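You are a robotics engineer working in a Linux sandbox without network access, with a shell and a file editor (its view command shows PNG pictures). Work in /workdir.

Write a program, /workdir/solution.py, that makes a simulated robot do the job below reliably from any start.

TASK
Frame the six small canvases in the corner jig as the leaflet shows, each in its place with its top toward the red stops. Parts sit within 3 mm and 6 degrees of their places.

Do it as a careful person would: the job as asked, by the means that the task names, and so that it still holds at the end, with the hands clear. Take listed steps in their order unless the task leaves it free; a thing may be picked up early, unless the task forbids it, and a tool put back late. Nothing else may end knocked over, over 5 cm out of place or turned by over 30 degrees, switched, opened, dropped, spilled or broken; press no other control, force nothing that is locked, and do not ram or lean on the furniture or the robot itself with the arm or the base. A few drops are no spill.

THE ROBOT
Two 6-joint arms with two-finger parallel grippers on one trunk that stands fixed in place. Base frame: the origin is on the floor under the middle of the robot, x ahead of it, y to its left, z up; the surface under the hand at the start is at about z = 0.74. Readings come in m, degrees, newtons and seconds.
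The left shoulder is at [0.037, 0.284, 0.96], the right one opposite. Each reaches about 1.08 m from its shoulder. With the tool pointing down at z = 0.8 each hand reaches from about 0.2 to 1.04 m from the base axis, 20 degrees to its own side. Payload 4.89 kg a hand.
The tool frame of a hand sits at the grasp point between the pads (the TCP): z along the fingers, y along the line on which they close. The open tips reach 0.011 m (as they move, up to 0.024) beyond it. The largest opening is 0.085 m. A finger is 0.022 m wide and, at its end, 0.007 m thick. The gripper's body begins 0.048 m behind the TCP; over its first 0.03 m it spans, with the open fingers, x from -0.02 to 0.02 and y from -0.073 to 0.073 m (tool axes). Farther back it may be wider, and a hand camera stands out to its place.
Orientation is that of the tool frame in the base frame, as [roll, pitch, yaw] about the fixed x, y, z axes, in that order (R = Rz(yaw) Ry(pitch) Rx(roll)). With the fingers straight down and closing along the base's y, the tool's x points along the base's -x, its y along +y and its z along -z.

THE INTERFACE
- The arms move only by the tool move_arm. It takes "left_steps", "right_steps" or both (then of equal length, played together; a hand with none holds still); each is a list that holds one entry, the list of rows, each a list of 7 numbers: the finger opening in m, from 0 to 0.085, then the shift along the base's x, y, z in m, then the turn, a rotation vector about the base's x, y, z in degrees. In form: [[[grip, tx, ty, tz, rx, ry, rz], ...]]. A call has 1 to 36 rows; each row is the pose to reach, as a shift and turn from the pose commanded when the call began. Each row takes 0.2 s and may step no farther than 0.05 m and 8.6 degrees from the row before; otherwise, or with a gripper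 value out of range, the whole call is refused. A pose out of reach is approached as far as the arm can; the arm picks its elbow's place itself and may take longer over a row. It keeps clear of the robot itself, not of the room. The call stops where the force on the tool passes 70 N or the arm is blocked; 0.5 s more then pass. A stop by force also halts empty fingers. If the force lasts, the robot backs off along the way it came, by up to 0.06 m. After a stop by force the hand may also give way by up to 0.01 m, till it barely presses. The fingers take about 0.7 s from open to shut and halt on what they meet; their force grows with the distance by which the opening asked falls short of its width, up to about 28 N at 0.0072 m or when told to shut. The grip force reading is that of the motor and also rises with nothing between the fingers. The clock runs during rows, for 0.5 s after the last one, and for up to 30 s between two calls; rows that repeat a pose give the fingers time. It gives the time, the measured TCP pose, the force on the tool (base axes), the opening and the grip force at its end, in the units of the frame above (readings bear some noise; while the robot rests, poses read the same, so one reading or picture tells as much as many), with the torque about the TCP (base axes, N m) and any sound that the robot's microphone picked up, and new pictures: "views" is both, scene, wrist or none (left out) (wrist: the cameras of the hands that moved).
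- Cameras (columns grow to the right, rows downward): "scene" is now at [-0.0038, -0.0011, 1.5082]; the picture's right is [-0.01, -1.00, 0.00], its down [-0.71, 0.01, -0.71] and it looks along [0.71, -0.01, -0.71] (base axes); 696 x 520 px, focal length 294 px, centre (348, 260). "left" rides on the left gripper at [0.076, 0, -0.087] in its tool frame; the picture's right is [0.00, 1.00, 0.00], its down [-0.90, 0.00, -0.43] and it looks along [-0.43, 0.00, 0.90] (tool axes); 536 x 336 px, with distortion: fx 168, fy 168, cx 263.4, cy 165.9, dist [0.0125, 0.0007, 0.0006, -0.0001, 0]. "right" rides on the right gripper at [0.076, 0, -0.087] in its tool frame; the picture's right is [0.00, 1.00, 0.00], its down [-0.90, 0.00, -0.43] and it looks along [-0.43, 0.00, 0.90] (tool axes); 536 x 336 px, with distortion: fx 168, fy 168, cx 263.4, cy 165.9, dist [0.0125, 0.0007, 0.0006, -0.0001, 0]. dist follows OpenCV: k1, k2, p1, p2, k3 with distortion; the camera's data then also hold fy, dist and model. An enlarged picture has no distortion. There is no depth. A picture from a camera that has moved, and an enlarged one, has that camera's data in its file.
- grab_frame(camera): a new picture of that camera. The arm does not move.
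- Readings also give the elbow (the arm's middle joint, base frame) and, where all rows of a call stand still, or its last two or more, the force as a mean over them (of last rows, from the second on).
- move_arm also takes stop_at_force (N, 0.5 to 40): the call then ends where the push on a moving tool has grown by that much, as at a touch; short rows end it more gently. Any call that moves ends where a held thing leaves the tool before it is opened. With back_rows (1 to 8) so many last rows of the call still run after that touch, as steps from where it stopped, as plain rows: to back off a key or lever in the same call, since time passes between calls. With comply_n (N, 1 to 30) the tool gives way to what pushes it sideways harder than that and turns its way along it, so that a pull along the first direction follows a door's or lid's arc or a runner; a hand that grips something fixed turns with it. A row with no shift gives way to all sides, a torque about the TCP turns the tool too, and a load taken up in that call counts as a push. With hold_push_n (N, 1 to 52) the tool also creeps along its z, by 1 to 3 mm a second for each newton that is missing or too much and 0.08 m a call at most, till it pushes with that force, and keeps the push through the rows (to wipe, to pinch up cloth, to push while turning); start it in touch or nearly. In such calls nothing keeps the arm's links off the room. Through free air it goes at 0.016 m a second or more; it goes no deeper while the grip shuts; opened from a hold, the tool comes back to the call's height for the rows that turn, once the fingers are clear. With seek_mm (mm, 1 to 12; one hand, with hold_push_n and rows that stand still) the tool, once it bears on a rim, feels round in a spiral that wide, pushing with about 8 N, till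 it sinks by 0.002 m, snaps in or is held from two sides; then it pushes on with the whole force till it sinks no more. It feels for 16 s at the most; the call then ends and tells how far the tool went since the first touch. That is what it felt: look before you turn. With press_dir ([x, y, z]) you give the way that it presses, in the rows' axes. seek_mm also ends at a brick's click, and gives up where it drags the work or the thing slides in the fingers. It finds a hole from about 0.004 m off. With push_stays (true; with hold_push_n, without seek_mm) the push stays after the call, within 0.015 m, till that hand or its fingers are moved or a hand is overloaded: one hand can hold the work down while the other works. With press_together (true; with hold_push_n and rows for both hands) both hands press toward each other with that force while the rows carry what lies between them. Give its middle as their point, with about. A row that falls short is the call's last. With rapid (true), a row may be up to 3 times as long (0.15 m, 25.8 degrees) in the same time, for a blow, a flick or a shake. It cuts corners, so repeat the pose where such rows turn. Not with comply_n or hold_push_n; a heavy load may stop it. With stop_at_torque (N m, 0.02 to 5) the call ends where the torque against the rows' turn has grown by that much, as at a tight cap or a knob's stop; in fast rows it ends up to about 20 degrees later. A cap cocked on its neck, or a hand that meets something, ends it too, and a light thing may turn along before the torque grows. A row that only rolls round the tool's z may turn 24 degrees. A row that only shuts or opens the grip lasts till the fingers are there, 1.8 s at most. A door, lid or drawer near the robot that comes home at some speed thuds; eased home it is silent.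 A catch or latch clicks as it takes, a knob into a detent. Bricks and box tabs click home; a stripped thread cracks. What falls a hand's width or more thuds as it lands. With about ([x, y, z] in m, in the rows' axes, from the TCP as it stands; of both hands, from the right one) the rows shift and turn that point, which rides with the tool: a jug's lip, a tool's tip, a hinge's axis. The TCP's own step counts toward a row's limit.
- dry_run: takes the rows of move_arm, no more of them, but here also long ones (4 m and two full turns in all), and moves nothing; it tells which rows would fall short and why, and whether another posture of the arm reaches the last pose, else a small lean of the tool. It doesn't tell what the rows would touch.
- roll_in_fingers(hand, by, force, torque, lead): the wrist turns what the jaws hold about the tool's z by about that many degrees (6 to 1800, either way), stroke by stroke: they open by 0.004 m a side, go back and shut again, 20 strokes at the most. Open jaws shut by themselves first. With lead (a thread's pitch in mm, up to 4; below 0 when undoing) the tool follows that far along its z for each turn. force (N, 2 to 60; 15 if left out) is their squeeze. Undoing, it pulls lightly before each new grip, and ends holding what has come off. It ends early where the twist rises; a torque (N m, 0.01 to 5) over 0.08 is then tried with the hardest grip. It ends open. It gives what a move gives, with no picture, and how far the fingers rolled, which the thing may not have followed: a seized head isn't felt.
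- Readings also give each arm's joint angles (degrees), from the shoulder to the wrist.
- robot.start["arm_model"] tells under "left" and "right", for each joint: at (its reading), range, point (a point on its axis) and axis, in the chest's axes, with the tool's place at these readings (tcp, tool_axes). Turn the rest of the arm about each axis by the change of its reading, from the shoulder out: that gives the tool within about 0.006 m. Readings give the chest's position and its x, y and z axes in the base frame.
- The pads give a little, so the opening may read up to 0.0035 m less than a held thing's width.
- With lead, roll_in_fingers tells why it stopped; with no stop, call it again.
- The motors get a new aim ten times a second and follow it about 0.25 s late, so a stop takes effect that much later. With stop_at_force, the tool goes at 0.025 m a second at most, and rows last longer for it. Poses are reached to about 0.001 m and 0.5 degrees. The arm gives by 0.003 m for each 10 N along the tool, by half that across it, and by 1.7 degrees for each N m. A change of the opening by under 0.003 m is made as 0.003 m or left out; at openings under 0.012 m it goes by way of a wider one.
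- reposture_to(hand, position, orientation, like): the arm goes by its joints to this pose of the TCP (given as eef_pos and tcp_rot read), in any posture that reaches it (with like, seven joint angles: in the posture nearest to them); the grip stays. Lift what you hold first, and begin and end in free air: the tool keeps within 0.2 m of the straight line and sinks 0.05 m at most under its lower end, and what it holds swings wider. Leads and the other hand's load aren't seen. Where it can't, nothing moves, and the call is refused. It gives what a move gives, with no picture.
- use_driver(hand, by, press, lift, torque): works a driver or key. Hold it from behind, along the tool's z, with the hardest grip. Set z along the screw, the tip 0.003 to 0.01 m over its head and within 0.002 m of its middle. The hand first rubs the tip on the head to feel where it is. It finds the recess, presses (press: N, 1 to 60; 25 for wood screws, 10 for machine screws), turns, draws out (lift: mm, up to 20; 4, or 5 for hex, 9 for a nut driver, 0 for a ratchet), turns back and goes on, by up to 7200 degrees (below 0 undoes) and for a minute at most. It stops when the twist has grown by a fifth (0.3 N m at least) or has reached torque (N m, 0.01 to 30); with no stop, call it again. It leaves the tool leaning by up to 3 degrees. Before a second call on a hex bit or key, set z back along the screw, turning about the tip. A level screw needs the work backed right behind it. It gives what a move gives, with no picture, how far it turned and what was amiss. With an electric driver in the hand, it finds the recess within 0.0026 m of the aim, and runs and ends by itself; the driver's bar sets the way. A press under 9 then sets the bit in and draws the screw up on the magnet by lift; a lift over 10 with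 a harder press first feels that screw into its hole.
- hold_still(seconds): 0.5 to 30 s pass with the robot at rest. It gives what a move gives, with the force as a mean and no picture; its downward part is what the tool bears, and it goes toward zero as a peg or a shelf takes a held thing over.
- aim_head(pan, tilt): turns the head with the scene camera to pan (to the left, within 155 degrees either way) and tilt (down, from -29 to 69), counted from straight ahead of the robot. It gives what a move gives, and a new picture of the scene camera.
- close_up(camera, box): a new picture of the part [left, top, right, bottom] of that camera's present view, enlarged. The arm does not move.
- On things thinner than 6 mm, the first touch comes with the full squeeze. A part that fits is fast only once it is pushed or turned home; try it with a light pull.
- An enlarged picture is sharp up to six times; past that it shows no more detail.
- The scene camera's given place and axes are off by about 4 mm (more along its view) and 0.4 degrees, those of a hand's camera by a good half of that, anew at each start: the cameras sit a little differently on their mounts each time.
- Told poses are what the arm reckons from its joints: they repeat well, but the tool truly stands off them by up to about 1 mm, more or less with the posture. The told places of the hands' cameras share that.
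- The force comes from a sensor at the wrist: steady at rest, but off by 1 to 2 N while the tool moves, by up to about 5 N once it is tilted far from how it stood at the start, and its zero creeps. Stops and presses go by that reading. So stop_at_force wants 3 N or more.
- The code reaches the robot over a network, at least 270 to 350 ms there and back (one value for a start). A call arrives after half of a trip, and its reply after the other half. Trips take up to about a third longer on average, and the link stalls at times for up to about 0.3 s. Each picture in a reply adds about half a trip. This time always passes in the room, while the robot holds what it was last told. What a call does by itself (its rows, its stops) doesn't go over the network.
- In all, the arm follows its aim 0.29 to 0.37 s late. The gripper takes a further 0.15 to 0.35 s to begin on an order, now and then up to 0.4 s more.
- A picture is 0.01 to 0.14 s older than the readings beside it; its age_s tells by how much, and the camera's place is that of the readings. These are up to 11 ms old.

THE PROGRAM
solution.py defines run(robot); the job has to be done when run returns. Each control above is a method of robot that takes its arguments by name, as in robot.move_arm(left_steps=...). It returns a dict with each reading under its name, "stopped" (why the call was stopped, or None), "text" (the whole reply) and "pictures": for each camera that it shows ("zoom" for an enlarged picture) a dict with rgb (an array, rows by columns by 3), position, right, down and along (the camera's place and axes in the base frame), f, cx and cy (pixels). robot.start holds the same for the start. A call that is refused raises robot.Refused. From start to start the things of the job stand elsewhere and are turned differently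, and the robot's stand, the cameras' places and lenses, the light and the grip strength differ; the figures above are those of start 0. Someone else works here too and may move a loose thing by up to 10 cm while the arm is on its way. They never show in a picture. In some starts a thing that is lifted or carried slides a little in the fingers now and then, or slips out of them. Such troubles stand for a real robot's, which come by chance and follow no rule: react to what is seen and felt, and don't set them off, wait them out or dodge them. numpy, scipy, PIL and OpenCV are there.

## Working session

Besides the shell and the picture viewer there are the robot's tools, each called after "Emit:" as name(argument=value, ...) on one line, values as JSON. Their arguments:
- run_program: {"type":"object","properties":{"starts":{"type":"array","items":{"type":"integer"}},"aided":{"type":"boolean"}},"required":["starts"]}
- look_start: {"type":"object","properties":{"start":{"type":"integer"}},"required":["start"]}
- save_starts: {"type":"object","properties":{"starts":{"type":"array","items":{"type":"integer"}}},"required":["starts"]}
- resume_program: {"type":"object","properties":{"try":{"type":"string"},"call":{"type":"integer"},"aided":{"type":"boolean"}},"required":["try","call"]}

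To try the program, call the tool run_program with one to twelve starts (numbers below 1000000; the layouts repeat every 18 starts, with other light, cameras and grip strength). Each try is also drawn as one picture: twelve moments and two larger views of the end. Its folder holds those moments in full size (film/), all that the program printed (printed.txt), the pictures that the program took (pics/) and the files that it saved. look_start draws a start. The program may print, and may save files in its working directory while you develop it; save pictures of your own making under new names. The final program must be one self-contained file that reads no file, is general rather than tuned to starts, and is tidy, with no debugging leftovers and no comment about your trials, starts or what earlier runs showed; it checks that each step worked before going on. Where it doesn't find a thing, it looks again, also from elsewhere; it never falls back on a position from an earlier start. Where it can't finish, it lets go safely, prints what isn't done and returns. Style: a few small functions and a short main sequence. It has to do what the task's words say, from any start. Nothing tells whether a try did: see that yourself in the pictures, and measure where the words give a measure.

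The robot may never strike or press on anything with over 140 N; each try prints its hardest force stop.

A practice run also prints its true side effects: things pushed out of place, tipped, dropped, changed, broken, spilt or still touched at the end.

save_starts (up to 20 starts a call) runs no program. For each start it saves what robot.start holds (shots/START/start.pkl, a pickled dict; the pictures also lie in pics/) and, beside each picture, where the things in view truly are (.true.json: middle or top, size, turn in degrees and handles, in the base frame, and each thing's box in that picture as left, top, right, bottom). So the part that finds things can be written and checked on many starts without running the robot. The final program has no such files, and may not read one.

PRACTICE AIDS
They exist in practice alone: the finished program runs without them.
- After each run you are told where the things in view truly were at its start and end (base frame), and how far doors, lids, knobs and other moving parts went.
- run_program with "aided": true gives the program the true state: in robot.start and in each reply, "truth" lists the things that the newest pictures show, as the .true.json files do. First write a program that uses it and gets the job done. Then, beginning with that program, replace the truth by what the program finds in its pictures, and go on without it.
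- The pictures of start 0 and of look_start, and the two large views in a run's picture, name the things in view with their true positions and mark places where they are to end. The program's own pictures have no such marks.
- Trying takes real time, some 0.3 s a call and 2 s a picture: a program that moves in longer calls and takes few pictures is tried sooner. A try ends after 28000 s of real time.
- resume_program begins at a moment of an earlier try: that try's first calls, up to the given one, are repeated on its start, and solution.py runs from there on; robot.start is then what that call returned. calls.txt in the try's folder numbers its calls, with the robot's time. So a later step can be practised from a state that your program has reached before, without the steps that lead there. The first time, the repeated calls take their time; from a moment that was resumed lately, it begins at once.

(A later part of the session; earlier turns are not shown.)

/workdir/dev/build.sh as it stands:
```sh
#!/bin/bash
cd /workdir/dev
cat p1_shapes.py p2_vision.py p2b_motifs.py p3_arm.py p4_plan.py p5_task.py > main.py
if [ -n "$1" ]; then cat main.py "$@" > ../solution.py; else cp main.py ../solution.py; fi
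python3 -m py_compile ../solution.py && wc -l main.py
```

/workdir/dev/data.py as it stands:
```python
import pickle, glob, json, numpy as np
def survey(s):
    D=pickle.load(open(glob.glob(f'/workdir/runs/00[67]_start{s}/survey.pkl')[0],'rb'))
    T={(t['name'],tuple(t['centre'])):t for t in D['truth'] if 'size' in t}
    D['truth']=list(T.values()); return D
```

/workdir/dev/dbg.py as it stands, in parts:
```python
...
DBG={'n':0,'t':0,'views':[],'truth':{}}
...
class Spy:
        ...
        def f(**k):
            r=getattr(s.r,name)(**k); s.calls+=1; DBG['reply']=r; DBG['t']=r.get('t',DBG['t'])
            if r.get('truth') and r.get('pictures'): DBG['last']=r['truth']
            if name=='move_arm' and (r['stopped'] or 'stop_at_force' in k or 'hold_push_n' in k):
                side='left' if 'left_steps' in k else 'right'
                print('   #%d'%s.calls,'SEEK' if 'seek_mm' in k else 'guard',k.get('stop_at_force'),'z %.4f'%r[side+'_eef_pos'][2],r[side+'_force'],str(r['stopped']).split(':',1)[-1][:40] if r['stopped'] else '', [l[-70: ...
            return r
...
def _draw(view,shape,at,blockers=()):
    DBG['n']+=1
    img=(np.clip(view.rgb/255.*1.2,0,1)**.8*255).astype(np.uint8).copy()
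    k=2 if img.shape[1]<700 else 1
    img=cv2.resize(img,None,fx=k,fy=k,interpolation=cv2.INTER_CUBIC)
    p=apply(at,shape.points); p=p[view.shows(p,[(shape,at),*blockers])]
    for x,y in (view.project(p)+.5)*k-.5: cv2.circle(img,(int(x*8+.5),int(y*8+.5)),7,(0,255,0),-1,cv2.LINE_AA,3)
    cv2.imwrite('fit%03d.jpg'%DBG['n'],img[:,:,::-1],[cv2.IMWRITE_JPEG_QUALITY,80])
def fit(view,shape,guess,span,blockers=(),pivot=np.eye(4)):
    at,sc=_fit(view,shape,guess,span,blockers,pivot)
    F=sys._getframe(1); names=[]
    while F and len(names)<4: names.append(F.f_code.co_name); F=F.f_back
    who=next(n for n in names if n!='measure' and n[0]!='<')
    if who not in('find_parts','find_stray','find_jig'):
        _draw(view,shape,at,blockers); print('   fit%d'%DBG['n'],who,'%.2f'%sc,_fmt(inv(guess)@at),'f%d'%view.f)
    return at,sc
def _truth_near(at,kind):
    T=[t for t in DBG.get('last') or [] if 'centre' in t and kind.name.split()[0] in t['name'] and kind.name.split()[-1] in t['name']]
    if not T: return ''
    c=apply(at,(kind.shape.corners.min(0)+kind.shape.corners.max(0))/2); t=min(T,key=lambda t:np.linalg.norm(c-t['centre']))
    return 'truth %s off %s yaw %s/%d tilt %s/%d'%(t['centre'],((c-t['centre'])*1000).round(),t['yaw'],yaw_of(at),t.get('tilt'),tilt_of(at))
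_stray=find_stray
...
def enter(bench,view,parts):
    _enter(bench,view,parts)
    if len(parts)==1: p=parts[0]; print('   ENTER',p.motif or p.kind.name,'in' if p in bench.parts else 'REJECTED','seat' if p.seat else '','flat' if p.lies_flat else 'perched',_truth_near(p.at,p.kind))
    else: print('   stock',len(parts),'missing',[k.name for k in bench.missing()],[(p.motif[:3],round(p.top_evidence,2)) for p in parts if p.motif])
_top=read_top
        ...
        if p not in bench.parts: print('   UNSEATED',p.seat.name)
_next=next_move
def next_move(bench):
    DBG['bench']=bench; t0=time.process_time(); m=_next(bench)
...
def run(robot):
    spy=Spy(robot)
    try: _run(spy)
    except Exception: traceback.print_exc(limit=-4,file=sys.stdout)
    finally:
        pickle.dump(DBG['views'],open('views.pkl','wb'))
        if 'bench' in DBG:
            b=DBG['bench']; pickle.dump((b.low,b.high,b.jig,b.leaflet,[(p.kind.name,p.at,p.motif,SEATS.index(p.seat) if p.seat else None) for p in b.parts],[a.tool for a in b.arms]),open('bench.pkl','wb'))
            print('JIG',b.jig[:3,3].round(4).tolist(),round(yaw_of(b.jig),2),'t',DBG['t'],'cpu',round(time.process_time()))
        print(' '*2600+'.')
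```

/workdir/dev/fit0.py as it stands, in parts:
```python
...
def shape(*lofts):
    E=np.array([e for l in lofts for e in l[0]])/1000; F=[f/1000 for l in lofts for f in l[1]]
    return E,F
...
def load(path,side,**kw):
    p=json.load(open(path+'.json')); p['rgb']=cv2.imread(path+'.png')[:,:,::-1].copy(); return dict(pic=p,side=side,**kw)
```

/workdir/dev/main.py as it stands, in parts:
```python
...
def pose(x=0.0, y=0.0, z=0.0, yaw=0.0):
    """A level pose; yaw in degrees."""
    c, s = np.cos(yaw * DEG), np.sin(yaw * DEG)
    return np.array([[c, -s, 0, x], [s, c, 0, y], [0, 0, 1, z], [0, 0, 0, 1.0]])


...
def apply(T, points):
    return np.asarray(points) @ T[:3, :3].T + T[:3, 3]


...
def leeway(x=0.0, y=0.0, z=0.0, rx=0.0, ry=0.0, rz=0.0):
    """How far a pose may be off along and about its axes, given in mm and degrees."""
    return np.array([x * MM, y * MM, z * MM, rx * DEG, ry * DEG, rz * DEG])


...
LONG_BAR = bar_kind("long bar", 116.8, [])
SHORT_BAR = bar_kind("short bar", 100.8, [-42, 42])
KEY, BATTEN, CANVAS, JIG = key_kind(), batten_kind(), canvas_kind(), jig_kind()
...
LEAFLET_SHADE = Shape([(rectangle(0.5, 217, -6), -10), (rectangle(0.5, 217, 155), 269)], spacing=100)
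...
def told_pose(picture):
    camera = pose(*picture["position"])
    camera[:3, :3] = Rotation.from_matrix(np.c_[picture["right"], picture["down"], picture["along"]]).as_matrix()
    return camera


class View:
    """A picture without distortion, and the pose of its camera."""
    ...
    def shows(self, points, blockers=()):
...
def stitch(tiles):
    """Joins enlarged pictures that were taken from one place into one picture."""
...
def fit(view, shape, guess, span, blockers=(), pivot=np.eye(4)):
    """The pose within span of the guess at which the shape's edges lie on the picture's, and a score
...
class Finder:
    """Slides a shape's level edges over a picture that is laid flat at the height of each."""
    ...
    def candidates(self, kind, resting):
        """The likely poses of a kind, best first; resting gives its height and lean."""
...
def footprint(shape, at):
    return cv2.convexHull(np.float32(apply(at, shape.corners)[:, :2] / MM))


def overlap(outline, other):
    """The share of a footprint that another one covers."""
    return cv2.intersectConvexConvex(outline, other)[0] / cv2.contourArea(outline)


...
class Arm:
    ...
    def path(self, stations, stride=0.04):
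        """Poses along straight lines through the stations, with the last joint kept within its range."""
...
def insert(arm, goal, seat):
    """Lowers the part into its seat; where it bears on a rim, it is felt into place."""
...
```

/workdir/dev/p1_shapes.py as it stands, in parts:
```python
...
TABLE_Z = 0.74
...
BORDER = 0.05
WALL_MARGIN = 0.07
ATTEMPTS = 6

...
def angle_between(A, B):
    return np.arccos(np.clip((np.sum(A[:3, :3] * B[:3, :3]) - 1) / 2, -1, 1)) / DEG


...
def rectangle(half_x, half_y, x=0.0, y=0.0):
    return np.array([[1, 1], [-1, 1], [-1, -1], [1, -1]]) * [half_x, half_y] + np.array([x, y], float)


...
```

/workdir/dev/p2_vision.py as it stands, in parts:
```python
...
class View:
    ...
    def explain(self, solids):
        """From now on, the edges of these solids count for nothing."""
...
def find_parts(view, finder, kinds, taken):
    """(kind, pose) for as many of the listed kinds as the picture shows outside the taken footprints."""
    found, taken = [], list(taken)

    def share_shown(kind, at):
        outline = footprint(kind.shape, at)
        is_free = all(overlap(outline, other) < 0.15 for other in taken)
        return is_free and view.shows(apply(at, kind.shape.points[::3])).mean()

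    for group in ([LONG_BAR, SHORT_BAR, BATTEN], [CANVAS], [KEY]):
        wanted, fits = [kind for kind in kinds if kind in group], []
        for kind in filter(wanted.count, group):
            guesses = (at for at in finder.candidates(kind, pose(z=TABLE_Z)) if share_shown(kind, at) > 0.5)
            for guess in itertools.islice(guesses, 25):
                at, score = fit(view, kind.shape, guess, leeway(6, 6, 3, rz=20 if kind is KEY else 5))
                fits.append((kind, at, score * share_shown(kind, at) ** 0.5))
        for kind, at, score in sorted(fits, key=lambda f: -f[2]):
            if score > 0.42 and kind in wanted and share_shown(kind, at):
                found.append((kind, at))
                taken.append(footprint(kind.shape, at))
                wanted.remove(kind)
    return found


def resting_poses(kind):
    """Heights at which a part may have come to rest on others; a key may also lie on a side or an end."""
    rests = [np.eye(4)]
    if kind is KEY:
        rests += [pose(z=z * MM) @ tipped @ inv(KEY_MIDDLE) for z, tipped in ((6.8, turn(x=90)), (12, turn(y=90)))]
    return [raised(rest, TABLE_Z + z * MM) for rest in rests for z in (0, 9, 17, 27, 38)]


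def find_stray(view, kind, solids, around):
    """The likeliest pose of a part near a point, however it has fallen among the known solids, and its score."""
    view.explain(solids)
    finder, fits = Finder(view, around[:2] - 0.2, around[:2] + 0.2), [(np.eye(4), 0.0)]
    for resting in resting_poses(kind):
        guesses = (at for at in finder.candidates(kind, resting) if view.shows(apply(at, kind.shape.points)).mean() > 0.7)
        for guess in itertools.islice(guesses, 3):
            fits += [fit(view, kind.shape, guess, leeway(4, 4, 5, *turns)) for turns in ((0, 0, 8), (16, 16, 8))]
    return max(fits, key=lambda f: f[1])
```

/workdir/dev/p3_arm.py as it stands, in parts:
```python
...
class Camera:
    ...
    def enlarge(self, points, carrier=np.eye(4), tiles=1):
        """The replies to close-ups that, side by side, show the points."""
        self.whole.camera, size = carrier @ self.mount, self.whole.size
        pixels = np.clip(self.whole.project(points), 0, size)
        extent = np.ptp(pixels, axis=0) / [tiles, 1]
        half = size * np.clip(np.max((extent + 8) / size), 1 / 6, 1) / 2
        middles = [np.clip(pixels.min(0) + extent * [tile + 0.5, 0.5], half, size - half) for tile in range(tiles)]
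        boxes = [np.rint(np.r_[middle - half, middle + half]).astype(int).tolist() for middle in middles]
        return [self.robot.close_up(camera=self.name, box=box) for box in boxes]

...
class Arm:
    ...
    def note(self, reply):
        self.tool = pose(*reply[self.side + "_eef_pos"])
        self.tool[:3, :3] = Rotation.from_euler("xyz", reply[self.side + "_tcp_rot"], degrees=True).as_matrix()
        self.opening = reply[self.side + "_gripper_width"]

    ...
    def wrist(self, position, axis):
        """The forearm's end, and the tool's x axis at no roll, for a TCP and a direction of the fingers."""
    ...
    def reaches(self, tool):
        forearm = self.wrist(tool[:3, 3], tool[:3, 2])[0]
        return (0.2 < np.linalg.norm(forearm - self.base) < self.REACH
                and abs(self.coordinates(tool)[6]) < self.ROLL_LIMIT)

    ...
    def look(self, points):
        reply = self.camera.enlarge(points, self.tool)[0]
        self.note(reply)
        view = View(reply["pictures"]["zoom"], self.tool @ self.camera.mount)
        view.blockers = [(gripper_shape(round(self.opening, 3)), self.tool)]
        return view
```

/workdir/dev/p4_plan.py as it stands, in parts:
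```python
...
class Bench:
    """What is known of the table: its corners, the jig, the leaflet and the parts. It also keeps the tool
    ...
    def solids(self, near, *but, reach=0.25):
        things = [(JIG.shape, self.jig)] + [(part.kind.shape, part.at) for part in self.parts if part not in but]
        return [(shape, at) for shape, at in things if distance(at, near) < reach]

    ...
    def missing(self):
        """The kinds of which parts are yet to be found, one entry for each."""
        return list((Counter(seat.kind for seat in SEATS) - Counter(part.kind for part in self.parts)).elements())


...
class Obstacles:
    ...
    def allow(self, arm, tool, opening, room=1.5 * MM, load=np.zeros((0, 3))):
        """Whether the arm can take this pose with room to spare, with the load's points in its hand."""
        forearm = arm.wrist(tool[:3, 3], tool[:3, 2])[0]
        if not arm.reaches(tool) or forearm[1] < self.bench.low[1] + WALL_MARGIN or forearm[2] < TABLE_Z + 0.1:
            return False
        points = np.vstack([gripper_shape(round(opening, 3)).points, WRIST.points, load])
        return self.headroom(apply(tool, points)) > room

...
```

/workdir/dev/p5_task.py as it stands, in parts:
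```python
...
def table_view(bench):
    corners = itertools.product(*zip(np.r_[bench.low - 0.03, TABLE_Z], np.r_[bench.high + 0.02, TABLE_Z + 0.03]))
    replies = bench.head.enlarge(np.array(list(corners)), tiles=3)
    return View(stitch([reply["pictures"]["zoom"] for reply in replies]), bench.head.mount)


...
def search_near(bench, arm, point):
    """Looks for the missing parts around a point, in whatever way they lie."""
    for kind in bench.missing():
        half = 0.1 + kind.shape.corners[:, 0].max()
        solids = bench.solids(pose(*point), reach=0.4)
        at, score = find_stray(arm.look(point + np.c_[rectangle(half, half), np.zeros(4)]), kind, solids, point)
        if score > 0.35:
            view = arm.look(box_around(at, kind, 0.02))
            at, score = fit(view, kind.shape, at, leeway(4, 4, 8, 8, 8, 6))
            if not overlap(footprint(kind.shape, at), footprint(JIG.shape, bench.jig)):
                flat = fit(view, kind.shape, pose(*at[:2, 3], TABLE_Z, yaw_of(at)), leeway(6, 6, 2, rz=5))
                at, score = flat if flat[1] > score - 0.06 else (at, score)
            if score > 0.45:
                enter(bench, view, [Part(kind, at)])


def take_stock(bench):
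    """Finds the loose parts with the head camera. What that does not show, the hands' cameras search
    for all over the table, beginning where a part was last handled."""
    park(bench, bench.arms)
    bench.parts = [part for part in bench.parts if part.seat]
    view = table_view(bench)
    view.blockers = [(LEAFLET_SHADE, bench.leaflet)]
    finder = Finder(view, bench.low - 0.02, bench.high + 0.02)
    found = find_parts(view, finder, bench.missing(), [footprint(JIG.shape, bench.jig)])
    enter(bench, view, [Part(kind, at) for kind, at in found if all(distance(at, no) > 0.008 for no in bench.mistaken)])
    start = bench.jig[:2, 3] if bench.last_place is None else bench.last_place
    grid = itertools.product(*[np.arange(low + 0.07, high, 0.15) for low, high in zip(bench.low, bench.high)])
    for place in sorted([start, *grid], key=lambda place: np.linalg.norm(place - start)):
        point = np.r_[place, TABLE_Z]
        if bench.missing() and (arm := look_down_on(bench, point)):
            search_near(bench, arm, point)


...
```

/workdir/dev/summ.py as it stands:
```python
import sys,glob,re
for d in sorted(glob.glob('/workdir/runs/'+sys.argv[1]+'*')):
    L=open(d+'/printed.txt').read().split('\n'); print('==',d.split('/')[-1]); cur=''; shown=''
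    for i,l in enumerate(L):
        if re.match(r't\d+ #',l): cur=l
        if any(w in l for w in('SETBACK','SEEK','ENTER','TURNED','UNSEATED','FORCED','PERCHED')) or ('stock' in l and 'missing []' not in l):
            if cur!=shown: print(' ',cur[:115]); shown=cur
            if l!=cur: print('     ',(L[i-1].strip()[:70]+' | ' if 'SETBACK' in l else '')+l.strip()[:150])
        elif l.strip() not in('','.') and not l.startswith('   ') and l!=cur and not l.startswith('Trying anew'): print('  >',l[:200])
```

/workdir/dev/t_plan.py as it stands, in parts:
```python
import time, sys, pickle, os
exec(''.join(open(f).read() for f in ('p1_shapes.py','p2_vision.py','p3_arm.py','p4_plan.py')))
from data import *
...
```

```bash
cd /workdir/dev && cat > ed.py <<'E'
def sub(f,a,b):
    s=open(f).read(); assert s.count(a)==1,(f,a,s.count(a)); open(f,'w').write(s.replace(a,b))
def between(f,a,b,new):
    s=open(f).read(); assert s.count(a)==1,(f,a,s.count(a)); i=s.index(a); j=s.index(b,i+1) if b else len(s); open(f,'w').write(s[:i]+new+s[j:])
E
python3 - <<'E'
from ed import *
sub('p1_shapes.py','WALL_MARGIN = 0.07\n','')
sub('p4_plan.py','''        forearm = arm.wrist(tool[:3, 3], tool[:3, 2])[0]
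        if not arm.reaches(tool) or forearm[1] < self.bench.low[1] + WALL_MARGIN or forearm[2] < TABLE_Z + 0.1:
            return False
''','''        x, y, z = arm.wrist(tool[:3, 3], tool[:3, 2])[0] - [*self.bench.low, TABLE_Z]
        off_wall = np.interp(x, [0.02, 0.15], [0.072, 0.046])  # a door frame stands out by the table's front
        if not arm.reaches(tool) or y < off_wall or z < 0.1:
            return False
''')
E
./build.sh dbg.py; export OMP_NUM_THREADS=1; (timeout 550 python3 t_plan.py 0 1 2 3 4 5 6 7 8 > /tmp/a.txt 2>&1 &  timeout 550 python3 t_plan.py 9 10 11 12 13 14 15 16 17 > /tmp/b.txt 2>&1; wait); cat /tmp/a.txt /tmp/b.txt | grep -E "FAIL|NOROUTE|vv|^4 |^12 |^13 " | cut -c1-330
```

```text
1349 main.py
4 4 leaf 0.171 lonL lonL shoR shoR bowR bowR bowL bowR+33> bowL batL batR+12> batR zebR ladL danR-27> danR knoL leoL ginR+15> ginR
12 7 leaf 0.16 lonR lonL shoR shoR bowL bowL bowR+36> bowR bowR+30> bowR batL batR+9> batR zebR ladL> ladR danR-33> danR knoL leoL ginR-6> ginR
13 7 leaf 0.131 lonL lonR shoR shoR bowL bowR-33s-20v> bowR bowR-33> bowR bowL> bowR batL batR-12> batR zebR+15> zebR ladL+18> ladR danR-21> danR ginR leoL knoL> knoR
```

```bash
cd /workdir/dev && cat > /tmp/t5.py <<'E'
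import sys,pickle; sys.path.insert(0,'/workdir/dev')
exec(open('/workdir/dev/main.py').read())
from data import *
res={}
for s in map(int,sys.argv[1:]):
    D=survey(s); low,high,jig,lf,P=pickle.load(open(f'/tmp/bench{s}.pkl','rb'))
    view=View(stitch(D['tiles']),told_pose(D['tiles'][0])); view.blockers=[(LEAFLET_SHADE,lf)]
    finder=Finder(view,low-.02,high+.02); K={k.name:k for k in (LONG_BAR,SHORT_BAR,KEY,BATTEN,CANVAS)}
    def sc(kind,at): return fit(view,kind.shape,at,leeway(3,3,3,rz=3))[1]*view.shows(apply(at,kind.shape.points[::3])).mean()**.5
    out=[]
    for name,kind in K.items():
        true=[sc(kind,at) for n,at,m in P if n==name]
        taken=[footprint(JIG.shape,jig)]+[footprint(K[n].shape,at) for n,at,m in P]
        ok=lambda at: all(overlap(footprint(kind.shape,at),o)<.15 for o in taken) and view.shows(apply(at,kind.shape.points[::3])).mean()>.5
        F=[]
        for g in itertools.islice(filter(ok,finder.candidates(kind,pose(z=TABLE_Z))),15):
            at,x=fit(view,kind.shape,g,leeway(6,6,3,rz=20 if kind is KEY else 5))
            if ok(at): F.append((x*view.shows(apply(at,kind.shape.points[::3])).mean()**.5,at))
        x,at=max(F,key=lambda f:f[0])
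        out.append('%s %.2f/%.2f(%.2f,%.2f)'%(name[:3],min(true),x,*at[:2,3]))
    print(s,' '.join(out),flush=True)
E
export OMP_NUM_THREADS=1; (timeout 550 python3 /tmp/t5.py 0 1 2 3 4 5 6 7 8 > /tmp/a.txt 2>&1 &  timeout 550 python3 /tmp/t5.py 9 10 11 12 13 14 15 16 17 > /tmp/b.txt 2>&1; wait); cat /tmp/a.txt /tmp/b.txt
```

```text
0 lon 0.78/0.49(0.92,-0.17) sho 0.61/0.47(0.92,-0.12) bow 0.69/0.45(0.70,0.60) bat 0.50/0.20(1.15,0.42) can 0.73/0.44(0.69,0.13)
1 lon 0.79/0.42(0.79,-0.26) sho 0.80/0.37(0.77,-0.18) bow 0.52/0.38(0.48,-0.51) bat 0.73/0.16(0.74,-0.68) can 0.66/0.35(0.94,-0.62)
2 lon 0.83/0.39(0.51,-0.06) sho 0.75/0.48(0.86,0.02) bow 0.61/0.41(0.86,-0.25) bat 0.68/0.26(0.86,-0.12) can 0.70/0.48(0.81,0.07)
3 lon 0.87/0.57(0.91,-0.13) sho 0.81/0.56(0.90,-0.20) bow 0.53/0.43(0.73,0.63) bat 0.78/0.19(1.15,0.53) can 0.73/0.41(0.86,-0.28)
4 lon 0.75/0.38(0.76,-0.09) sho 0.78/0.39(0.76,-0.13) bow 0.57/0.33(0.64,0.52) bat 0.70/0.14(1.00,0.54) can 0.73/0.36(0.43,-0.54)
5 lon 0.82/0.51(0.92,-0.22) sho 0.63/0.51(0.92,-0.26) bow 0.62/0.40(0.73,0.61) bat 0.44/0.23(0.69,0.51) can 0.71/0.41(1.08,-0.53)
6 lon 0.74/0.57(0.88,-0.16) sho 0.73/0.56(0.88,-0.16) bow 0.54/0.45(0.86,-0.20) bat 0.45/0.26(1.02,-0.35) can 0.58/0.50(0.83,0.06)
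7 lon 0.70/0.47(0.84,-0.20) sho 0.78/0.46(0.84,-0.26) bow 0.66/0.33(0.62,0.55) bat 0.79/0.21(0.85,-0.38) can 0.76/0.45(0.75,0.01)
8 lon 0.66/0.37(0.51,-0.08) sho 0.66/0.50(0.85,-0.23) bow 0.50/0.43(0.87,-0.23) bat 0.67/0.22(0.86,-0.11) can 0.73/0.52(1.04,0.13)
9 lon 0.76/0.52(0.94,-0.01) sho 0.71/0.49(0.93,0.02) bow 0.57/0.40(0.87,0.36) bat 0.62/0.20(1.16,0.37) can 0.68/0.51(0.91,-0.00)
10 lon 0.72/0.57(0.86,-0.09) sho 0.73/0.55(0.86,-0.06) bow 0.54/0.41(0.72,0.53) bat 0.75/0.21(1.10,0.31) can 0.79/0.46(0.61,-0.32)
11 lon 0.76/0.32(0.86,-0.19) sho 0.72/0.47(0.87,-0.19) bow 0.63/0.32(0.73,0.53) bat 0.52/0.18(1.09,0.37) can 0.68/0.51(0.85,-0.00)
12 lon 0.80/0.67(0.92,-0.15) sho 0.75/0.68(0.92,-0.13) bow 0.69/0.38(0.76,0.53) bat 0.76/0.20(0.96,-0.31) can 0.81/0.43(0.67,-0.27)
13 lon 0.79/0.39(0.56,-0.26) sho 0.75/0.35(0.56,0.29) bow 0.61/0.42(0.61,0.58) bat 0.70/0.24(0.71,-0.48) can 0.69/0.43(0.85,0.01)
14 lon 0.70/0.52(0.77,-0.20) sho 0.69/0.51(0.77,-0.19) bow 0.54/0.36(0.69,0.00) bat 0.69/0.22(0.59,-0.51) can 0.63/0.34(0.42,-0.63)
15 lon 0.80/0.56(0.86,-0.12) sho 0.72/0.55(0.86,-0.21) bow 0.61/0.36(0.52,0.24) bat 0.54/0.19(0.59,0.20) can 0.69/0.42(0.76,0.06)
16 lon 0.70/0.37(1.04,0.18) sho 0.67/0.54(0.92,0.05) bow 0.66/0.39(0.69,0.34) bat 0.55/0.24(0.93,-0.25) can 0.72/0.46(0.87,0.07)
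17 lon 0.81/0.54(0.77,-0.09) sho 0.78/0.52(0.77,-0.07) bow 0.64/0.40(0.61,0.52) bat 0.83/0.18(0.57,-0.41) can 0.71/0.42(0.72,0.06)
```

```bash
cd /workdir/dev && python3 - <<'E'
s=open('/tmp/t5.py').read()
s=s.replace("    out=[]\n","    out=[]; view.explain([(JIG.shape,jig)]); LF=footprint(LEAFLET_SHADE,lf); print('max overlap %.2f'%max(overlap(footprint(K[n].shape,at),LF) for n,at,m in P),end=' ')\n")
s=s.replace("taken=[footprint(JIG.shape,jig)]","taken=[LF,footprint(JIG.shape,jig)]")
s=s.replace("K={k.name:k for k in (LONG_BAR,SHORT_BAR,KEY,BATTEN,CANVAS)}","K={k.name:k for k in (LONG_BAR,SHORT_BAR,BATTEN,CANVAS,KEY)}")
s=s.replace("        out.append(","        if kind in (BATTEN,CANVAS): view.explain([(K[n].shape,at) for n,at,m in P if (K[n] is CANVAS)==(kind is CANVAS) and K[n] is not KEY])\n        out.append(")
open('/tmp/t6.py','w').write(s)
E
export OMP_NUM_THREADS=1; (timeout 550 python3 /tmp/t6.py 0 1 2 3 4 5 6 7 8 > /tmp/a.txt 2>&1 &  timeout 550 python3 /tmp/t6.py 9 10 11 12 13 14 15 16 17 > /tmp/b.txt 2>&1; wait); cat /tmp/a.txt /tmp/b.txt | sed 's/max overlap//; s/(0\./(./g; s/ 0\./ ./g; s/\/0\./\/./g'
```

```text
 .00 0 lon .78/.29(.79,-0.58) sho .61/.26(.73,-0.58) bat .50/.20(1.15,0.51) can .73/.33(1.08,-0.53) bow .65/.45(.70,0.60)
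 .00 1 lon .79/.26(1.01,0.48) sho .80/.24(1.01,0.33) bat .73/.18(.71,-0.67) can .61/.35(.94,-0.62) bow .52/.37(.47,0.54)
 .00 2 lon .66/.39(.51,-0.06) sho .75/.35(.51,-0.11) bat .68/.23(1.01,-0.42) can .70/.39(1.05,-0.53) bow .61/.40(.72,0.35)
 .00 3 lon .84/.39(.56,0.31) sho .81/.35(.56,0.32) bat .78/.19(1.15,0.53) can .73/.35(1.09,-0.46) bow .53/.43(.73,0.63)
 .00 4 lon .75/.26(.66,-0.58) sho .78/.24(1.01,0.33) bat .70/.14(1.00,0.54) can .73/.36(.43,-0.54) bow .57/.33(.64,0.52)
 .00 5 lon .82/.38(.55,0.36) sho .63/.34(.55,0.31) bat .44/.23(.69,0.51) can .71/.41(1.08,-0.53) bow .62/.40(.73,0.61)
 .00 6 lon .74/.41(.72,-0.33) sho .73/.40(.70,-0.33) bat .45/.26(1.02,-0.35) can .58/.29(1.13,-0.38) bow .54/.40(.60,0.56)
 .00 7 lon .70/.34(.66,-0.36) sho .78/.37(.46,0.14) bat .79/.16(1.05,0.42) can .76/.33(1.00,-0.58) bow .63/.37(.62,0.58)
 .00 8 lon .66/.37(.51,-0.08) sho .66/.32(1.04,0.11) bat .67/.18(1.11,0.38) can .73/.52(1.04,0.13) bow .50/.38(1.10,0.12)
 .00 9 lon .76/.30(.74,-0.57) sho .71/.28(.69,-0.41) bat .62/.21(1.15,-0.43) can .68/.34(.58,-0.52) bow .57/.40(.87,0.36)
 .00 10 lon .72/.27(.61,-0.58) sho .73/.40(.67,-0.32) bat .75/.21(1.10,0.31) can .79/.33(1.10,0.34) bow .39/.41(.72,0.53)
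 .00 11 lon .76/.29(.60,-0.57) sho .72/.27(.65,-0.57) bat .52/.18(1.09,0.37) can .66/.37(.52,-0.53) bow .63/.32(.73,0.53)
 .00 12 lon .76/.42(.56,-0.18) sho .75/.39(.56,-0.16) bat .76/.19(1.16,0.37) can .81/.34(.75,0.56) bow .69/.38(.76,0.53)
 .00 13 lon .79/.39(.56,-0.26) sho .75/.35(.56,0.28) bat .70/.24(.71,-0.48) can .69/.33(1.10,-0.58) bow .61/.42(.61,0.58)
 .00 14 lon .65/.27(.55,-0.41) sho .69/.24(1.01,0.24) bat .69/.22(.59,-0.51) can .63/.34(.42,-0.63) bow .54/.33(.51,0.61)
 .00 15 lon .80/.29(.70,-0.57) sho .72/.26(.76,-0.57) bat .54/.19(.59,0.20) can .69/.40(.86,-0.33) bow .61/.33(.72,0.52)
 .00 16 lon .70/.37(1.04,0.18) sho .67/.34(1.10,0.19) bat .55/.22(1.17,-0.44) can .72/.41(1.12,0.20) bow .66/.46(1.15,0.19)
 .00 17 lon .81/.24(.77,-0.58) sho .78/.23(.74,-0.58) bat .83/.18(.57,-0.41) can .71/.32(.94,-0.53) bow .64/.40(.61,0.52)
```

```bash
cd /workdir/dev && python3 - <<'E'
from ed import *
sub('p2_vision.py','if score > 0.42 and kind in wanted','if score > (0.35 if kind is BATTEN else 0.46) and kind in wanted')
sub('p5_task.py','''    found = find_parts(view, finder, bench.missing(), [footprint(JIG.shape, bench.jig)])
''','''    taken = [footprint(JIG.shape, bench.jig), footprint(LEAFLET_SHADE, bench.leaflet)]
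    found = find_parts(view, finder, bench.missing(), taken)
''')
E
./build.sh dbg.py; python3 - <<'E'
import pickle
V=pickle.load(open('/workdir/runs/015_start3/views.pkl','rb')); print(len(V),V[0].keys())
E
grep STRAY /workdir/runs/015_start3/printed.txt | head -34 | cut -c4-75,120-160
```

```text
1350 main.py
40 dict_keys(['n', 'kind', 'rgb', 'camera', 'f', 'centre', 'tool', 'solids', 'around', 'truth'])
fit98 STRAY canvas 0.72 at [0.948, -0.229, 0.74] around [0.89, -0.39] tr  -6.] yaw 146.0/-145 tilt 0/77 cpu 2.6
fit101 STRAY canvas 0.62 at [1.036, -0.295, 0.759] around [0.93, -0.36]  17.] yaw 146.0/87 tilt 0/25 cpu 2.5
fit104 STRAY canvas 0.30 at [0.782, -0.192, 0.736] around [0.78, -0.36] -8.] yaw -98.0/90 tilt 0/9 cpu 2.0
fit105 STRAY canvas 0.51 at [1.132, -0.459, 0.767] around [0.93, -0.51]  25.] yaw 146.0/175 tilt 0/25 cpu 1.8
fit108 STRAY canvas 0.42 at [0.724, -0.516, 0.791] around [0.78, -0.51] 45.] yaw -98.0/60 tilt 0/47 cpu 2.8
fit111 STRAY canvas 0.74 at [0.945, -0.237, 0.739] around [0.93, -0.21] .   -2.] yaw 146.0/177 tilt 0/0 cpu 2.3
fit114 STRAY canvas 0.39 at [0.753, -0.25, 0.777] around [0.78, -0.21] t3.] yaw -98.0/89 tilt 0/3 cpu 2.7
fit116 STRAY canvas 0.52 at [1.098, -0.503, 0.755] around [1.08, -0.51]  13.] yaw 146.0/12 tilt 0/31 cpu 3.4
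fit119 STRAY canvas 0.33 at [0.583, -0.328, 0.74] around [0.63, -0.36] t  -4.] yaw -98.0/0 tilt 0/3 cpu 2.7
fit120 STRAY canvas 0.43 at [0.575, -0.482, 0.756] around [0.63, -0.51]    11.] yaw -98.0/0 tilt 0/16 cpu 3.5
fit123 STRAY canvas 0.33 at [0.585, -0.323, 0.756] around [0.63, -0.21]    12.] yaw -98.0/0 tilt 0/12 cpu 2.2
fit124 STRAY canvas 0.73 at [0.95, -0.097, 0.771] around [0.93, -0.06] t 29.] yaw 27.0/168 tilt 0/26 cpu 2.2
fit127 STRAY canvas 0.32 at [0.716, -0.028, 0.752] around [0.78, -0.06]   11.] yaw 27.0/89 tilt 0/11 cpu 2.1
fit128 STRAY canvas 0.34 at [0.588, -0.049, 0.764] around [0.63, -0.06]   23.] yaw 27.0/0 tilt 0/0 cpu 2.2
fit129 STRAY canvas 0.66 at [1.032, 0.141, 0.783] around [0.93, 0.09] tr 39.] yaw -145.0/95 tilt 0/13 cpu 2.6
fit132 STRAY canvas 0.24 at [0.841, 0.074, 0.782] around [0.78, 0.09] tr40.] yaw 27.0/5 tilt 0/36 cpu 2.6
fit133 STRAY canvas 0.32 at [0.589, 0.116, 0.766] around [0.63, 0.09] tr25.] yaw 27.0/0 tilt 0/0 cpu 2.5
fit134 STRAY canvas 0.48 at [0.902, 0.212, 0.732] around [0.93, 0.24] tr] yaw 27.0/26 tilt 0/49 cpu 2.6
fit137 STRAY canvas 0.39 at [0.844, 0.227, 0.777] around [0.78, 0.24] tr] yaw 27.0/-1 tilt 0/46 cpu 2.7
fit140 STRAY canvas 0.66 at [1.125, 0.07, 0.739] around [1.08, 0.24] tru-7.] yaw -145.0/-22 tilt 0/39 cpu 2.0
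fit143 STRAY canvas 0.26 at [0.583, 0.36, 0.738] around [0.63, 0.24] tru5.] yaw 154.0/0 tilt 0/0 cpu 2.5
fit144 STRAY canvas 0.45 at [0.803, 0.385, 0.735] around [0.93, 0.39] traw 154.0/152 tilt 0/23 cpu 2.9
fit147 STRAY canvas 0.48 at [0.78, 0.537, 0.785] around [0.78, 0.39] tru yaw 154.0/-179 tilt 0/10 cpu 1.7
fit150 STRAY canvas 0.44 at [1.033, 0.272, 0.748] around [1.08, 0.39] tryaw -145.0/33 tilt 0/18 cpu 2.0
fit153 STRAY canvas 0.42 at [0.738, 0.556, 0.742] around [0.63, 0.39] tr] yaw 154.0/131 tilt 0/11 cpu 2.6
fit156 STRAY canvas 0.34 at [0.796, 0.595, 0.76] around [0.93, 0.54] tru yaw 154.0/19 tilt 0/21 cpu 2.8
fit157 STRAY canvas 0.38 at [0.792, 0.56, 0.756] around [0.78, 0.54] tru yaw 154.0/162 tilt 0/4 cpu 2.4
fit160 STRAY canvas 0.37 at [1.18, 0.678, 0.745] around [1.08, 0.54] tru] yaw -145.0/0 tilt 0/49 cpu 2.1
fit163 STRAY canvas 0.38 at [0.644, 0.614, 0.782] around [0.63, 0.54] tr38.] yaw 154.0/29 tilt 0/35 cpu 3.2
fit190 STRAY canvas 0.37 at [0.805, -0.103, 0.772] around [0.81, -0.04]   3.] yaw -90.0/0 tilt 0/8 cpu 2.9
fit192 STRAY canvas 0.40 at [0.803, -0.042, 0.762] around [0.78, -0.06] -14.] yaw -90.0/92 tilt 0/88 cpu 2.7
fit194 STRAY canvas 0.76 at [1.07, -0.113, 0.778] around [0.93, -0.06] t 9.] yaw -90.0/160 tilt 0/9 cpu 2.4
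fit197 STRAY canvas 0.27 at [0.81, -0.05, 0.748] around [0.78, 0.09] tru.] yaw -90.0/110 tilt 0/87 cpu 2.6
fit198 STRAY canvas 0.62 at [1.032, 0.141, 0.783] around [0.93, 0.09] tr] yaw 27.0/94 tilt 0/12 cpu 2.5
```

Emit:
run_program(starts=[1,2,3,4], aided=true)

```text
start 1: the program ran to its end; ended at 16 s after 8 calls; force stops 0; side effects: none; picture: runs/018_start1/film.png
truly, at the start (base frame, m): long frame bar middle [0.555, -0.007, 0.752], turned 0.0 degrees; short frame bar middle [0.571, 0.062, 0.752], turned 4.0 degrees; long frame bar middle [0.565, -0.398, 0.752], turned 0.0 degrees; short frame bar middle [0.549, -0.481, 0.752], turned 2.0 degrees; bow tie key middle [0.459, -0.352, 0.747], turned -156.0 degrees; bow tie key middle [0.707, -0.536, 0.747], turned 43.0 degrees; bow tie key middle [0.447, 0.231, 0.747], turned -123.0 degrees; bow tie key middle [0.522, 0.134, 0.747], turned -49.0 degrees; mounting batten middle [0.722, 0.22, 0.748], turned 70.0 degrees; mounting batten middle [0.548, -0.56, 0.748], turned -4.0 degrees; dandelion canvas middle [0.657, -0.636, 0.751], turned 92.0 degrees; zebra canvas middle [0.448, -0.282, 0.748], turned 47.0 degrees; ladybird canvas middle [0.714, -0.006, 0.751], turned 0.0 degrees; leopard canvas middle [0.514, 0.315, 0.748], turned -174.0 degrees; ginkgo canvas middle [0.866, -0.591, 0.748], turned -131.0 degrees; knot canvas middle [0.845, 0.089, 0.75], turned 4.0 degrees
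truly, at the end (base frame, m): long frame bar middle [0.555, -0.007, 0.752], turned 0.0 degrees; short frame bar middle [0.571, 0.062, 0.752], turned 4.0 degrees; long frame bar middle [0.565, -0.398, 0.752], turned 0.0 degrees; short frame bar middle [0.549, -0.481, 0.752], turned 2.0 degrees; bow tie key middle [0.459, -0.352, 0.747], turned -156.0 degrees; bow tie key middle [0.707, -0.536, 0.747], turned 43.0 degrees; bow tie key middle [0.447, 0.231, 0.747], turned -123.0 degrees; bow tie key middle [0.522, 0.134, 0.747], turned -49.0 degrees; mounting batten middle [0.722, 0.22, 0.748], turned 70.0 degrees; mounting batten middle [0.548, -0.56, 0.748], turned -4.0 degrees; dandelion canvas middle [0.657, -0.636, 0.751], turned 92.0 degrees; zebra canvas middle [0.448, -0.282, 0.748], turned 47.0 degrees; ladybird canvas middle [0.714, -0.006, 0.751], turned 0.0 degrees; leopard canvas middle [0.514, 0.315, 0.748], turned -174.0 degrees; ginkgo canvas middle [0.866, -0.591, 0.748], turned -131.0 degrees; knot canvas middle [0.845, 0.089, 0.75], turned 4.0 degrees
                                                                                                                                                                                                                                                                                                                                                                                                                                                                                                                                                                                                                                                                                                                                                                                                                                                                                                                                                                                                                                                                                                                                                                                                                                                                                                                                                               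                                                                                                                                                                                                                                                                                                                                                                                                                                                                                                                                                                                                                                                                                                                                                                                                                                                                                                                                                                                                                                                                                                                                                                                                                                   .

start 2: the program ran to its end; ended at 15 s after 8 calls; force stops 0; side effects: none; picture: runs/018_start2/film.png
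truly, at the start (base frame, m): long frame bar middle [0.562, -0.066, 0.752], turned 89.0 degrees; short frame bar middle [0.67, 0.168, 0.752], turned -72.0 degrees; long frame bar middle [0.657, -0.303, 0.752], turned -4.0 degrees; short frame bar middle [0.665, -0.371, 0.752], turned 0.0 degrees; bow tie key middle [0.886, -0.52, 0.747], turned -138.0 degrees; bow tie key middle [0.748, -0.559, 0.747], turned 51.0 degrees; bow tie key middle [0.662, 0.372, 0.747], turned -26.0 degrees; bow tie key middle [0.706, 0.333, 0.747], turned 108.0 degrees; mounting batten middle [0.876, 0.399, 0.748], turned 11.0 degrees; mounting batten middle [0.664, -0.472, 0.748], turned 6.0 degrees; dandelion canvas middle [0.983, -0.507, 0.751], turned -133.0 degrees; zebra canvas middle [0.853, -0.415, 0.748], turned -144.0 degrees; ladybird canvas middle [0.953, 0.256, 0.751], turned -88.0 degrees; leopard canvas middle [0.795, 0.219, 0.748], turned 29.0 degrees; ginkgo canvas middle [0.982, -0.389, 0.748], turned -14.0 degrees; knot canvas middle [0.793, 0.119, 0.75], turned -112.0 degrees
truly, at the end (base frame, m): long frame bar middle [0.562, -0.066, 0.752], turned 89.0 degrees; short frame bar middle [0.67, 0.168, 0.752], turned -72.0 degrees; long frame bar middle [0.657, -0.303, 0.752], turned -4.0 degrees; short frame bar middle [0.665, -0.371, 0.752], turned 0.0 degrees; bow tie key middle [0.886, -0.52, 0.747], turned -138.0 degrees; bow tie key middle [0.748, -0.559, 0.747], turned 51.0 degrees; bow tie key middle [0.662, 0.372, 0.747], turned -26.0 degrees; bow tie key middle [0.706, 0.333, 0.747], turned 108.0 degrees; mounting batten middle [0.876, 0.399, 0.748], turned 11.0 degrees; mounting batten middle [0.664, -0.472, 0.748], turned 6.0 degrees; dandelion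 canvas middle [0.983, -0.507, 0.751], turned -133.0 degrees; zebra canvas middle [0.853, -0.415, 0.748], turned -144.0 degrees; ladybird canvas middle [0.953, 0.256, 0.751], turned -88.0 degrees; leopard canvas middle [0.795, 0.219, 0.748], turned 29.0 degrees; ginkgo canvas middle [0.982, -0.389, 0.748], turned -14.0 degrees; knot canvas middle [0.793, 0.119, 0.75], turned -112.0 degrees
                                                                                                                                                                                                                                                                                                                                                                                                                                                                                                                                                                                                                                                                                                                                                                                                                                                                                                                                                                                                                                                                                                                                                                                                                                                                                                                                                                                                                                                                                                                                                                                                                                                                                                                                                                                                                                                                                                                                                                                                                                                                                       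                                                                                                                                                                                                                                                                                                                                                                                                                                                                                                           .

start 3: the program ran to its end; ended at 16 s after 8 calls; force stops 0; side effects: none; picture: runs/018_start3/film.png
truly, at the start (base frame, m): long frame bar middle [0.73, 0.084, 0.752], turned 5.0 degrees; short frame bar middle [0.699, 0.162, 0.752], turned 4.0 degrees; long frame bar middle [0.716, -0.275, 0.752], turned 6.0 degrees; short frame bar middle [0.674, -0.375, 0.752], turned -3.0 degrees; bow tie key middle [0.863, -0.306, 0.747], turned -116.0 degrees; bow tie key middle [0.995, 0.187, 0.747], turned -13.0 degrees; bow tie key middle [0.597, 0.234, 0.747], turned 22.0 degrees; mounting batten middle [0.695, 0.325, 0.748], turned 83.0 degrees; mounting batten middle [0.701, -0.461, 0.748], turned 2.0 degrees; dandelion canvas middle [0.739, -0.54, 0.751], turned -98.0 degrees; zebra canvas middle [0.888, -0.388, 0.748], turned 3.0 degrees; ladybird canvas middle [1.038, 0.264, 0.751], turned -145.0 degrees; leopard canvas middle [0.898, 0.21, 0.748], turned 27.0 degrees; ginkgo canvas middle [1.045, -0.442, 0.748], turned 146.0 degrees; knot canvas middle [0.804, 0.377, 0.75], turned 154.0 degrees; teal t-shirt middle [0.722, 0.624, 0.766], its own corners (two of the hem, then the upper outer ends) [[0.74, 0.616, 0.741], [0.706, 0.675, 0.741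], [0.684, 0.711, 0.745], [0.788, 0.551, 0.741]], the middle of its top edge [0.722, 0.739, 0.741], 24% lying open
truly, at the end (base frame, m): long frame bar middle [0.73, 0.084, 0.752], turned 5.0 degrees; short frame bar middle [0.699, 0.162, 0.752], turned 4.0 degrees; long frame bar middle [0.716, -0.275, 0.752], turned 6.0 degrees; short frame bar middle [0.674, -0.375, 0.752], turned -3.0 degrees; bow tie key middle [0.863, -0.306, 0.747], turned -116.0 degrees; bow tie key middle [0.995, 0.187, 0.747], turned -13.0 degrees; bow tie key middle [0.597, 0.234, 0.747], turned 22.0 degrees; mounting batten middle [0.695, 0.325, 0.748], turned 83.0 degrees; mounting batten middle [0.701, -0.461, 0.748], turned 2.0 degrees; dandelion canvas middle [0.739, -0.54, 0.751], turned -98.0 degrees; zebra canvas middle [0.888, -0.388, 0.748], turned 3.0 degrees; ladybird canvas middle [1.038, 0.264, 0.751], turned -145.0 degrees; leopard canvas middle [0.898, 0.21, 0.748], turned 27.0 degrees; ginkgo canvas middle [1.045, -0.442, 0.748], turned 146.0 degrees; knot canvas middle [0.804, 0.377, 0.75], turned 154.0 degrees; framing leaflet middle [1.011, -0.105, 0.873], turned -93.0 degrees
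                                                                                                                                                                                                                                                                                                                                                                                                                                                                                                                                                                                                                                                                                                                                                                                                                                                                                                                                                                                                                                                                                                                                                                                                                                                                                                                                                                                                                                                                                                                                                                                                                                                                                                                                                                                                                                                                                                                                                                                                                                                                                                                                                                                                                                                                                                                                                                                                                                                                                                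                                                                                                  .

start 4: the program ran to its end; ended at 16 s after 8 calls; force stops 0; side effects: none; picture: runs/018_start4/film.png
truly, at the start (base frame, m): long frame bar middle [0.572, 0.092, 0.752], turned -2.0 degrees; short frame bar middle [0.55, 0.17, 0.752], turned 0.0 degrees; long frame bar middle [0.559, -0.285, 0.752], turned 170.0 degrees; short frame bar middle [0.541, -0.377, 0.752], turned -2.0 degrees; bow tie key middle [0.492, -0.543, 0.747], turned 5.0 degrees; bow tie key middle [0.726, -0.27, 0.747], turned -25.0 degrees; bow tie key middle [0.763, 0.3, 0.747], turned 104.0 degrees; bow tie key middle [0.436, 0.298, 0.747], turned -82.0 degrees; mounting batten middle [0.599, 0.241, 0.748], turned -2.0 degrees; mounting batten middle [0.565, -0.45, 0.748], turned 0.0 degrees; dandelion canvas middle [0.836, -0.518, 0.751], turned -118.0 degrees; zebra canvas middle [0.727, -0.378, 0.748], turned 100.0 degrees; ladybird canvas middle [0.788, 0.213, 0.751], turned 24.0 degrees; leopard canvas middle [0.54, 0.415, 0.748], turned -144.0 degrees; ginkgo canvas middle [0.733, -0.479, 0.748], turned 114.0 degrees; knot canvas middle [0.674, 0.385, 0.75], turned -104.0 degrees
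truly, at the end (base frame, m): long frame bar middle [0.572, 0.092, 0.752], turned -2.0 degrees; short frame bar middle [0.55, 0.17, 0.752], turned 0.0 degrees; long frame bar middle [0.559, -0.285, 0.752], turned 170.0 degrees; short frame bar middle [0.541, -0.377, 0.752], turned -2.0 degrees; bow tie key middle [0.492, -0.543, 0.747], turned 5.0 degrees; bow tie key middle [0.726, -0.27, 0.747], turned -25.0 degrees; bow tie key middle [0.763, 0.3, 0.747], turned 104.0 degrees; bow tie key middle [0.436, 0.298, 0.747], turned -82.0 degrees; mounting batten middle [0.599, 0.241, 0.748], turned -2.0 degrees; mounting batten middle [0.565, -0.45, 0.748], turned 0.0 degrees; dandelion canvas middle [0.836, -0.518, 0.751], turned -118.0 degrees; zebra canvas middle [0.727, -0.378, 0.748], turned 100.0 degrees; ladybird canvas middle [0.788, 0.213, 0.751], turned 24.0 degrees; leopard canvas middle [0.54, 0.415, 0.748], turned -144.0 degrees; ginkgo canvas middle [0.733, -0.479, 0.748], turned 114.0 degrees; knot canvas middle [0.674, 0.385, 0.75], turned -104.0 degrees
                                                                                                                                                                                                                                                                                                                                                                                                                                                                                                                                                                                                                                                                                                                                                                                                                                                                                                                                                                                                                                                                                                                                                                                                                                                                                                                                                                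                                                                                                                                                                                                                                                                                                                                                                                                                                                                                                                                                                                                                                                                                                                                                                                                                                                                                                                                                                                                                                                                                                                                                                                                                                  .
```

```bash
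cd /workdir && cut -c1-200 runs/018_start1/printed.txt | head -20; cat runs/018_start1/calls.txt
```

```text
Traceback (most recent call last):
  File "solution.py", line 1045, in set_up
    check_hand_camera(bench, arm)
    ~~~~~~~~~~~~~~~~~^^^^^^^^^^^^
  File "solution.py", line 1028, in check_hand_camera
    view = arm.look(apply(arm.tool, pads.corners * 1.15))
  File "solution.py", line 719, in look
    self.note(reply)
    ~~~~~~~~~^^^^^^^
  File "solution.py", line 644, in note
    self.tool = pose(*reply[self.side + "_eef_pos"])
                      ~~~~~^^^^^^^^^^^^^^^^^^^^^^^^
KeyError: 'left_eef_pos'
                                                                                                                                                                                                        
1 2.6 s move_arm
2 5.1 s move_arm
3 6.5 s aim_head
4 7.0 s close_up
5 7.5 s close_up
6 7.9 s close_up
7 15.1 s move_arm
8 15.4 s close_up
```

```bash
cd /workdir/dev && python3 - <<'E'
from ed import *
sub('p3_arm.py','''        reply = self.camera.enlarge(points, self.tool)[0]
        self.note(reply)
        view = View(reply["pictures"]["zoom"], self.tool @ self.camera.mount)
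''','''        self.note(self.robot.hold_still(seconds=0.5))
        view = View(self.camera.enlarge(points, self.tool)[0], self.tool @ self.camera.mount)
''')
sub('p3_arm.py','"""The replies to close-ups that, side by side, show the points."""','"""Enlarged pictures that, side by side, show the points."""')
sub('p3_arm.py','box=box) for box in boxes]','box=box)["pictures"]["zoom"] for box in boxes]')
sub('p5_task.py','''    replies = bench.head.enlarge(np.array(list(corners)), tiles=3)
    return View(stitch([reply["pictures"]["zoom"] for reply in replies]), bench.head.mount)
''','''    return View(stitch(bench.head.enlarge(np.array(list(corners)), tiles=3)), bench.head.mount)
''')
between('p2_vision.py','def find_stray','','''def find_stray(view, kind, around):
    """The likeliest pose of a part near a point, however it has fallen, and its score."""
    def is_shown(at):
        return view.shows(apply(at, kind.shape.points)).mean() > 0.7

    finder, fits = Finder(view, around[:2] - 0.2, around[:2] + 0.2), [(np.eye(4), 0.0)]
    for resting in resting_poses(kind):
        for guess in itertools.islice(filter(is_shown, finder.candidates(kind, resting)), 3):
            for lean in (0, 16):
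                at, score = fit(view, kind.shape, guess, leeway(4, 4, 5, lean, lean, 8))
                if angle_between(at, guess) < 35 and is_shown(at):
                    fits.append((at, score))
    return max(fits, key=lambda f: f[1])
''')
sub('p5_task.py','''        solids = bench.solids(pose(*point), reach=0.4)
        at, score = find_stray(arm.look(point + np.c_[rectangle(half, half), np.zeros(4)]), kind, solids, point)
''','''        view = arm.look(point + np.c_[rectangle(half, half), np.zeros(4)])
        view.blockers.append((LEAFLET_SHADE, bench.leaflet))
        view.explain(bench.solids(pose(*point), reach=0.4))
        at, score = find_stray(view, kind, point)
''')
between('dbg.py','def find_stray','    return at,sc\n_enter','''def find_stray(view,kind,around):
    t0=time.process_time(); at,sc=_stray(view,kind,around); _draw(view,kind.shape,at)
    print('   fit%d STRAY'%DBG['n'],kind.name,'%.2f'%sc,'at',at[:3,3].round(3).tolist(),'around',around[:2].round(2).tolist(),_truth_near(at,kind))
    K={id(k.shape):k.name for k in (LONG_BAR,SHORT_BAR,KEY,BATTEN,CANVAS,JIG)}; b=DBG['bench']
    if len(DBG['views'])<40: DBG['views'].append(dict(n=DBG['n'],kind=kind.name,rgb=view.rgb,camera=view.camera,f=view.f,centre=view.centre,tool=view.blockers[0][1],leaflet=b.leaflet,solids=[(K[id(s)],a) for s,a in b.solids(pose(*around),reach=.4)],around=around,truth=DBG.get('last')))
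''')
sub('dbg.py',"    except Exception: traceback","    except Exception: DBG['crash']=1; traceback")
sub('dbg.py',"        print(' '*2600+'.')","        if 'crash' not in DBG: print(' '*2600+'.')")
sub('dbg.py',"round(p.top_evidence,2)","round(float(p.top_evidence),2)")
sub('dbg.py',"_next=next_move\n","_bi=Bench.__init__\ndef _bi2(s,r): _bi(s,r); DBG['bench']=s\nBench.__init__=_bi2\n_next=next_move\n")
sub('dbg.py',"if 'bench' in DBG:","if DBG['bench'].jig is not None:")
sub('summ.py',"'Trying anew'","'Setback:'")
E
./build.sh dbg.py
```

```text
1354 main.py
```

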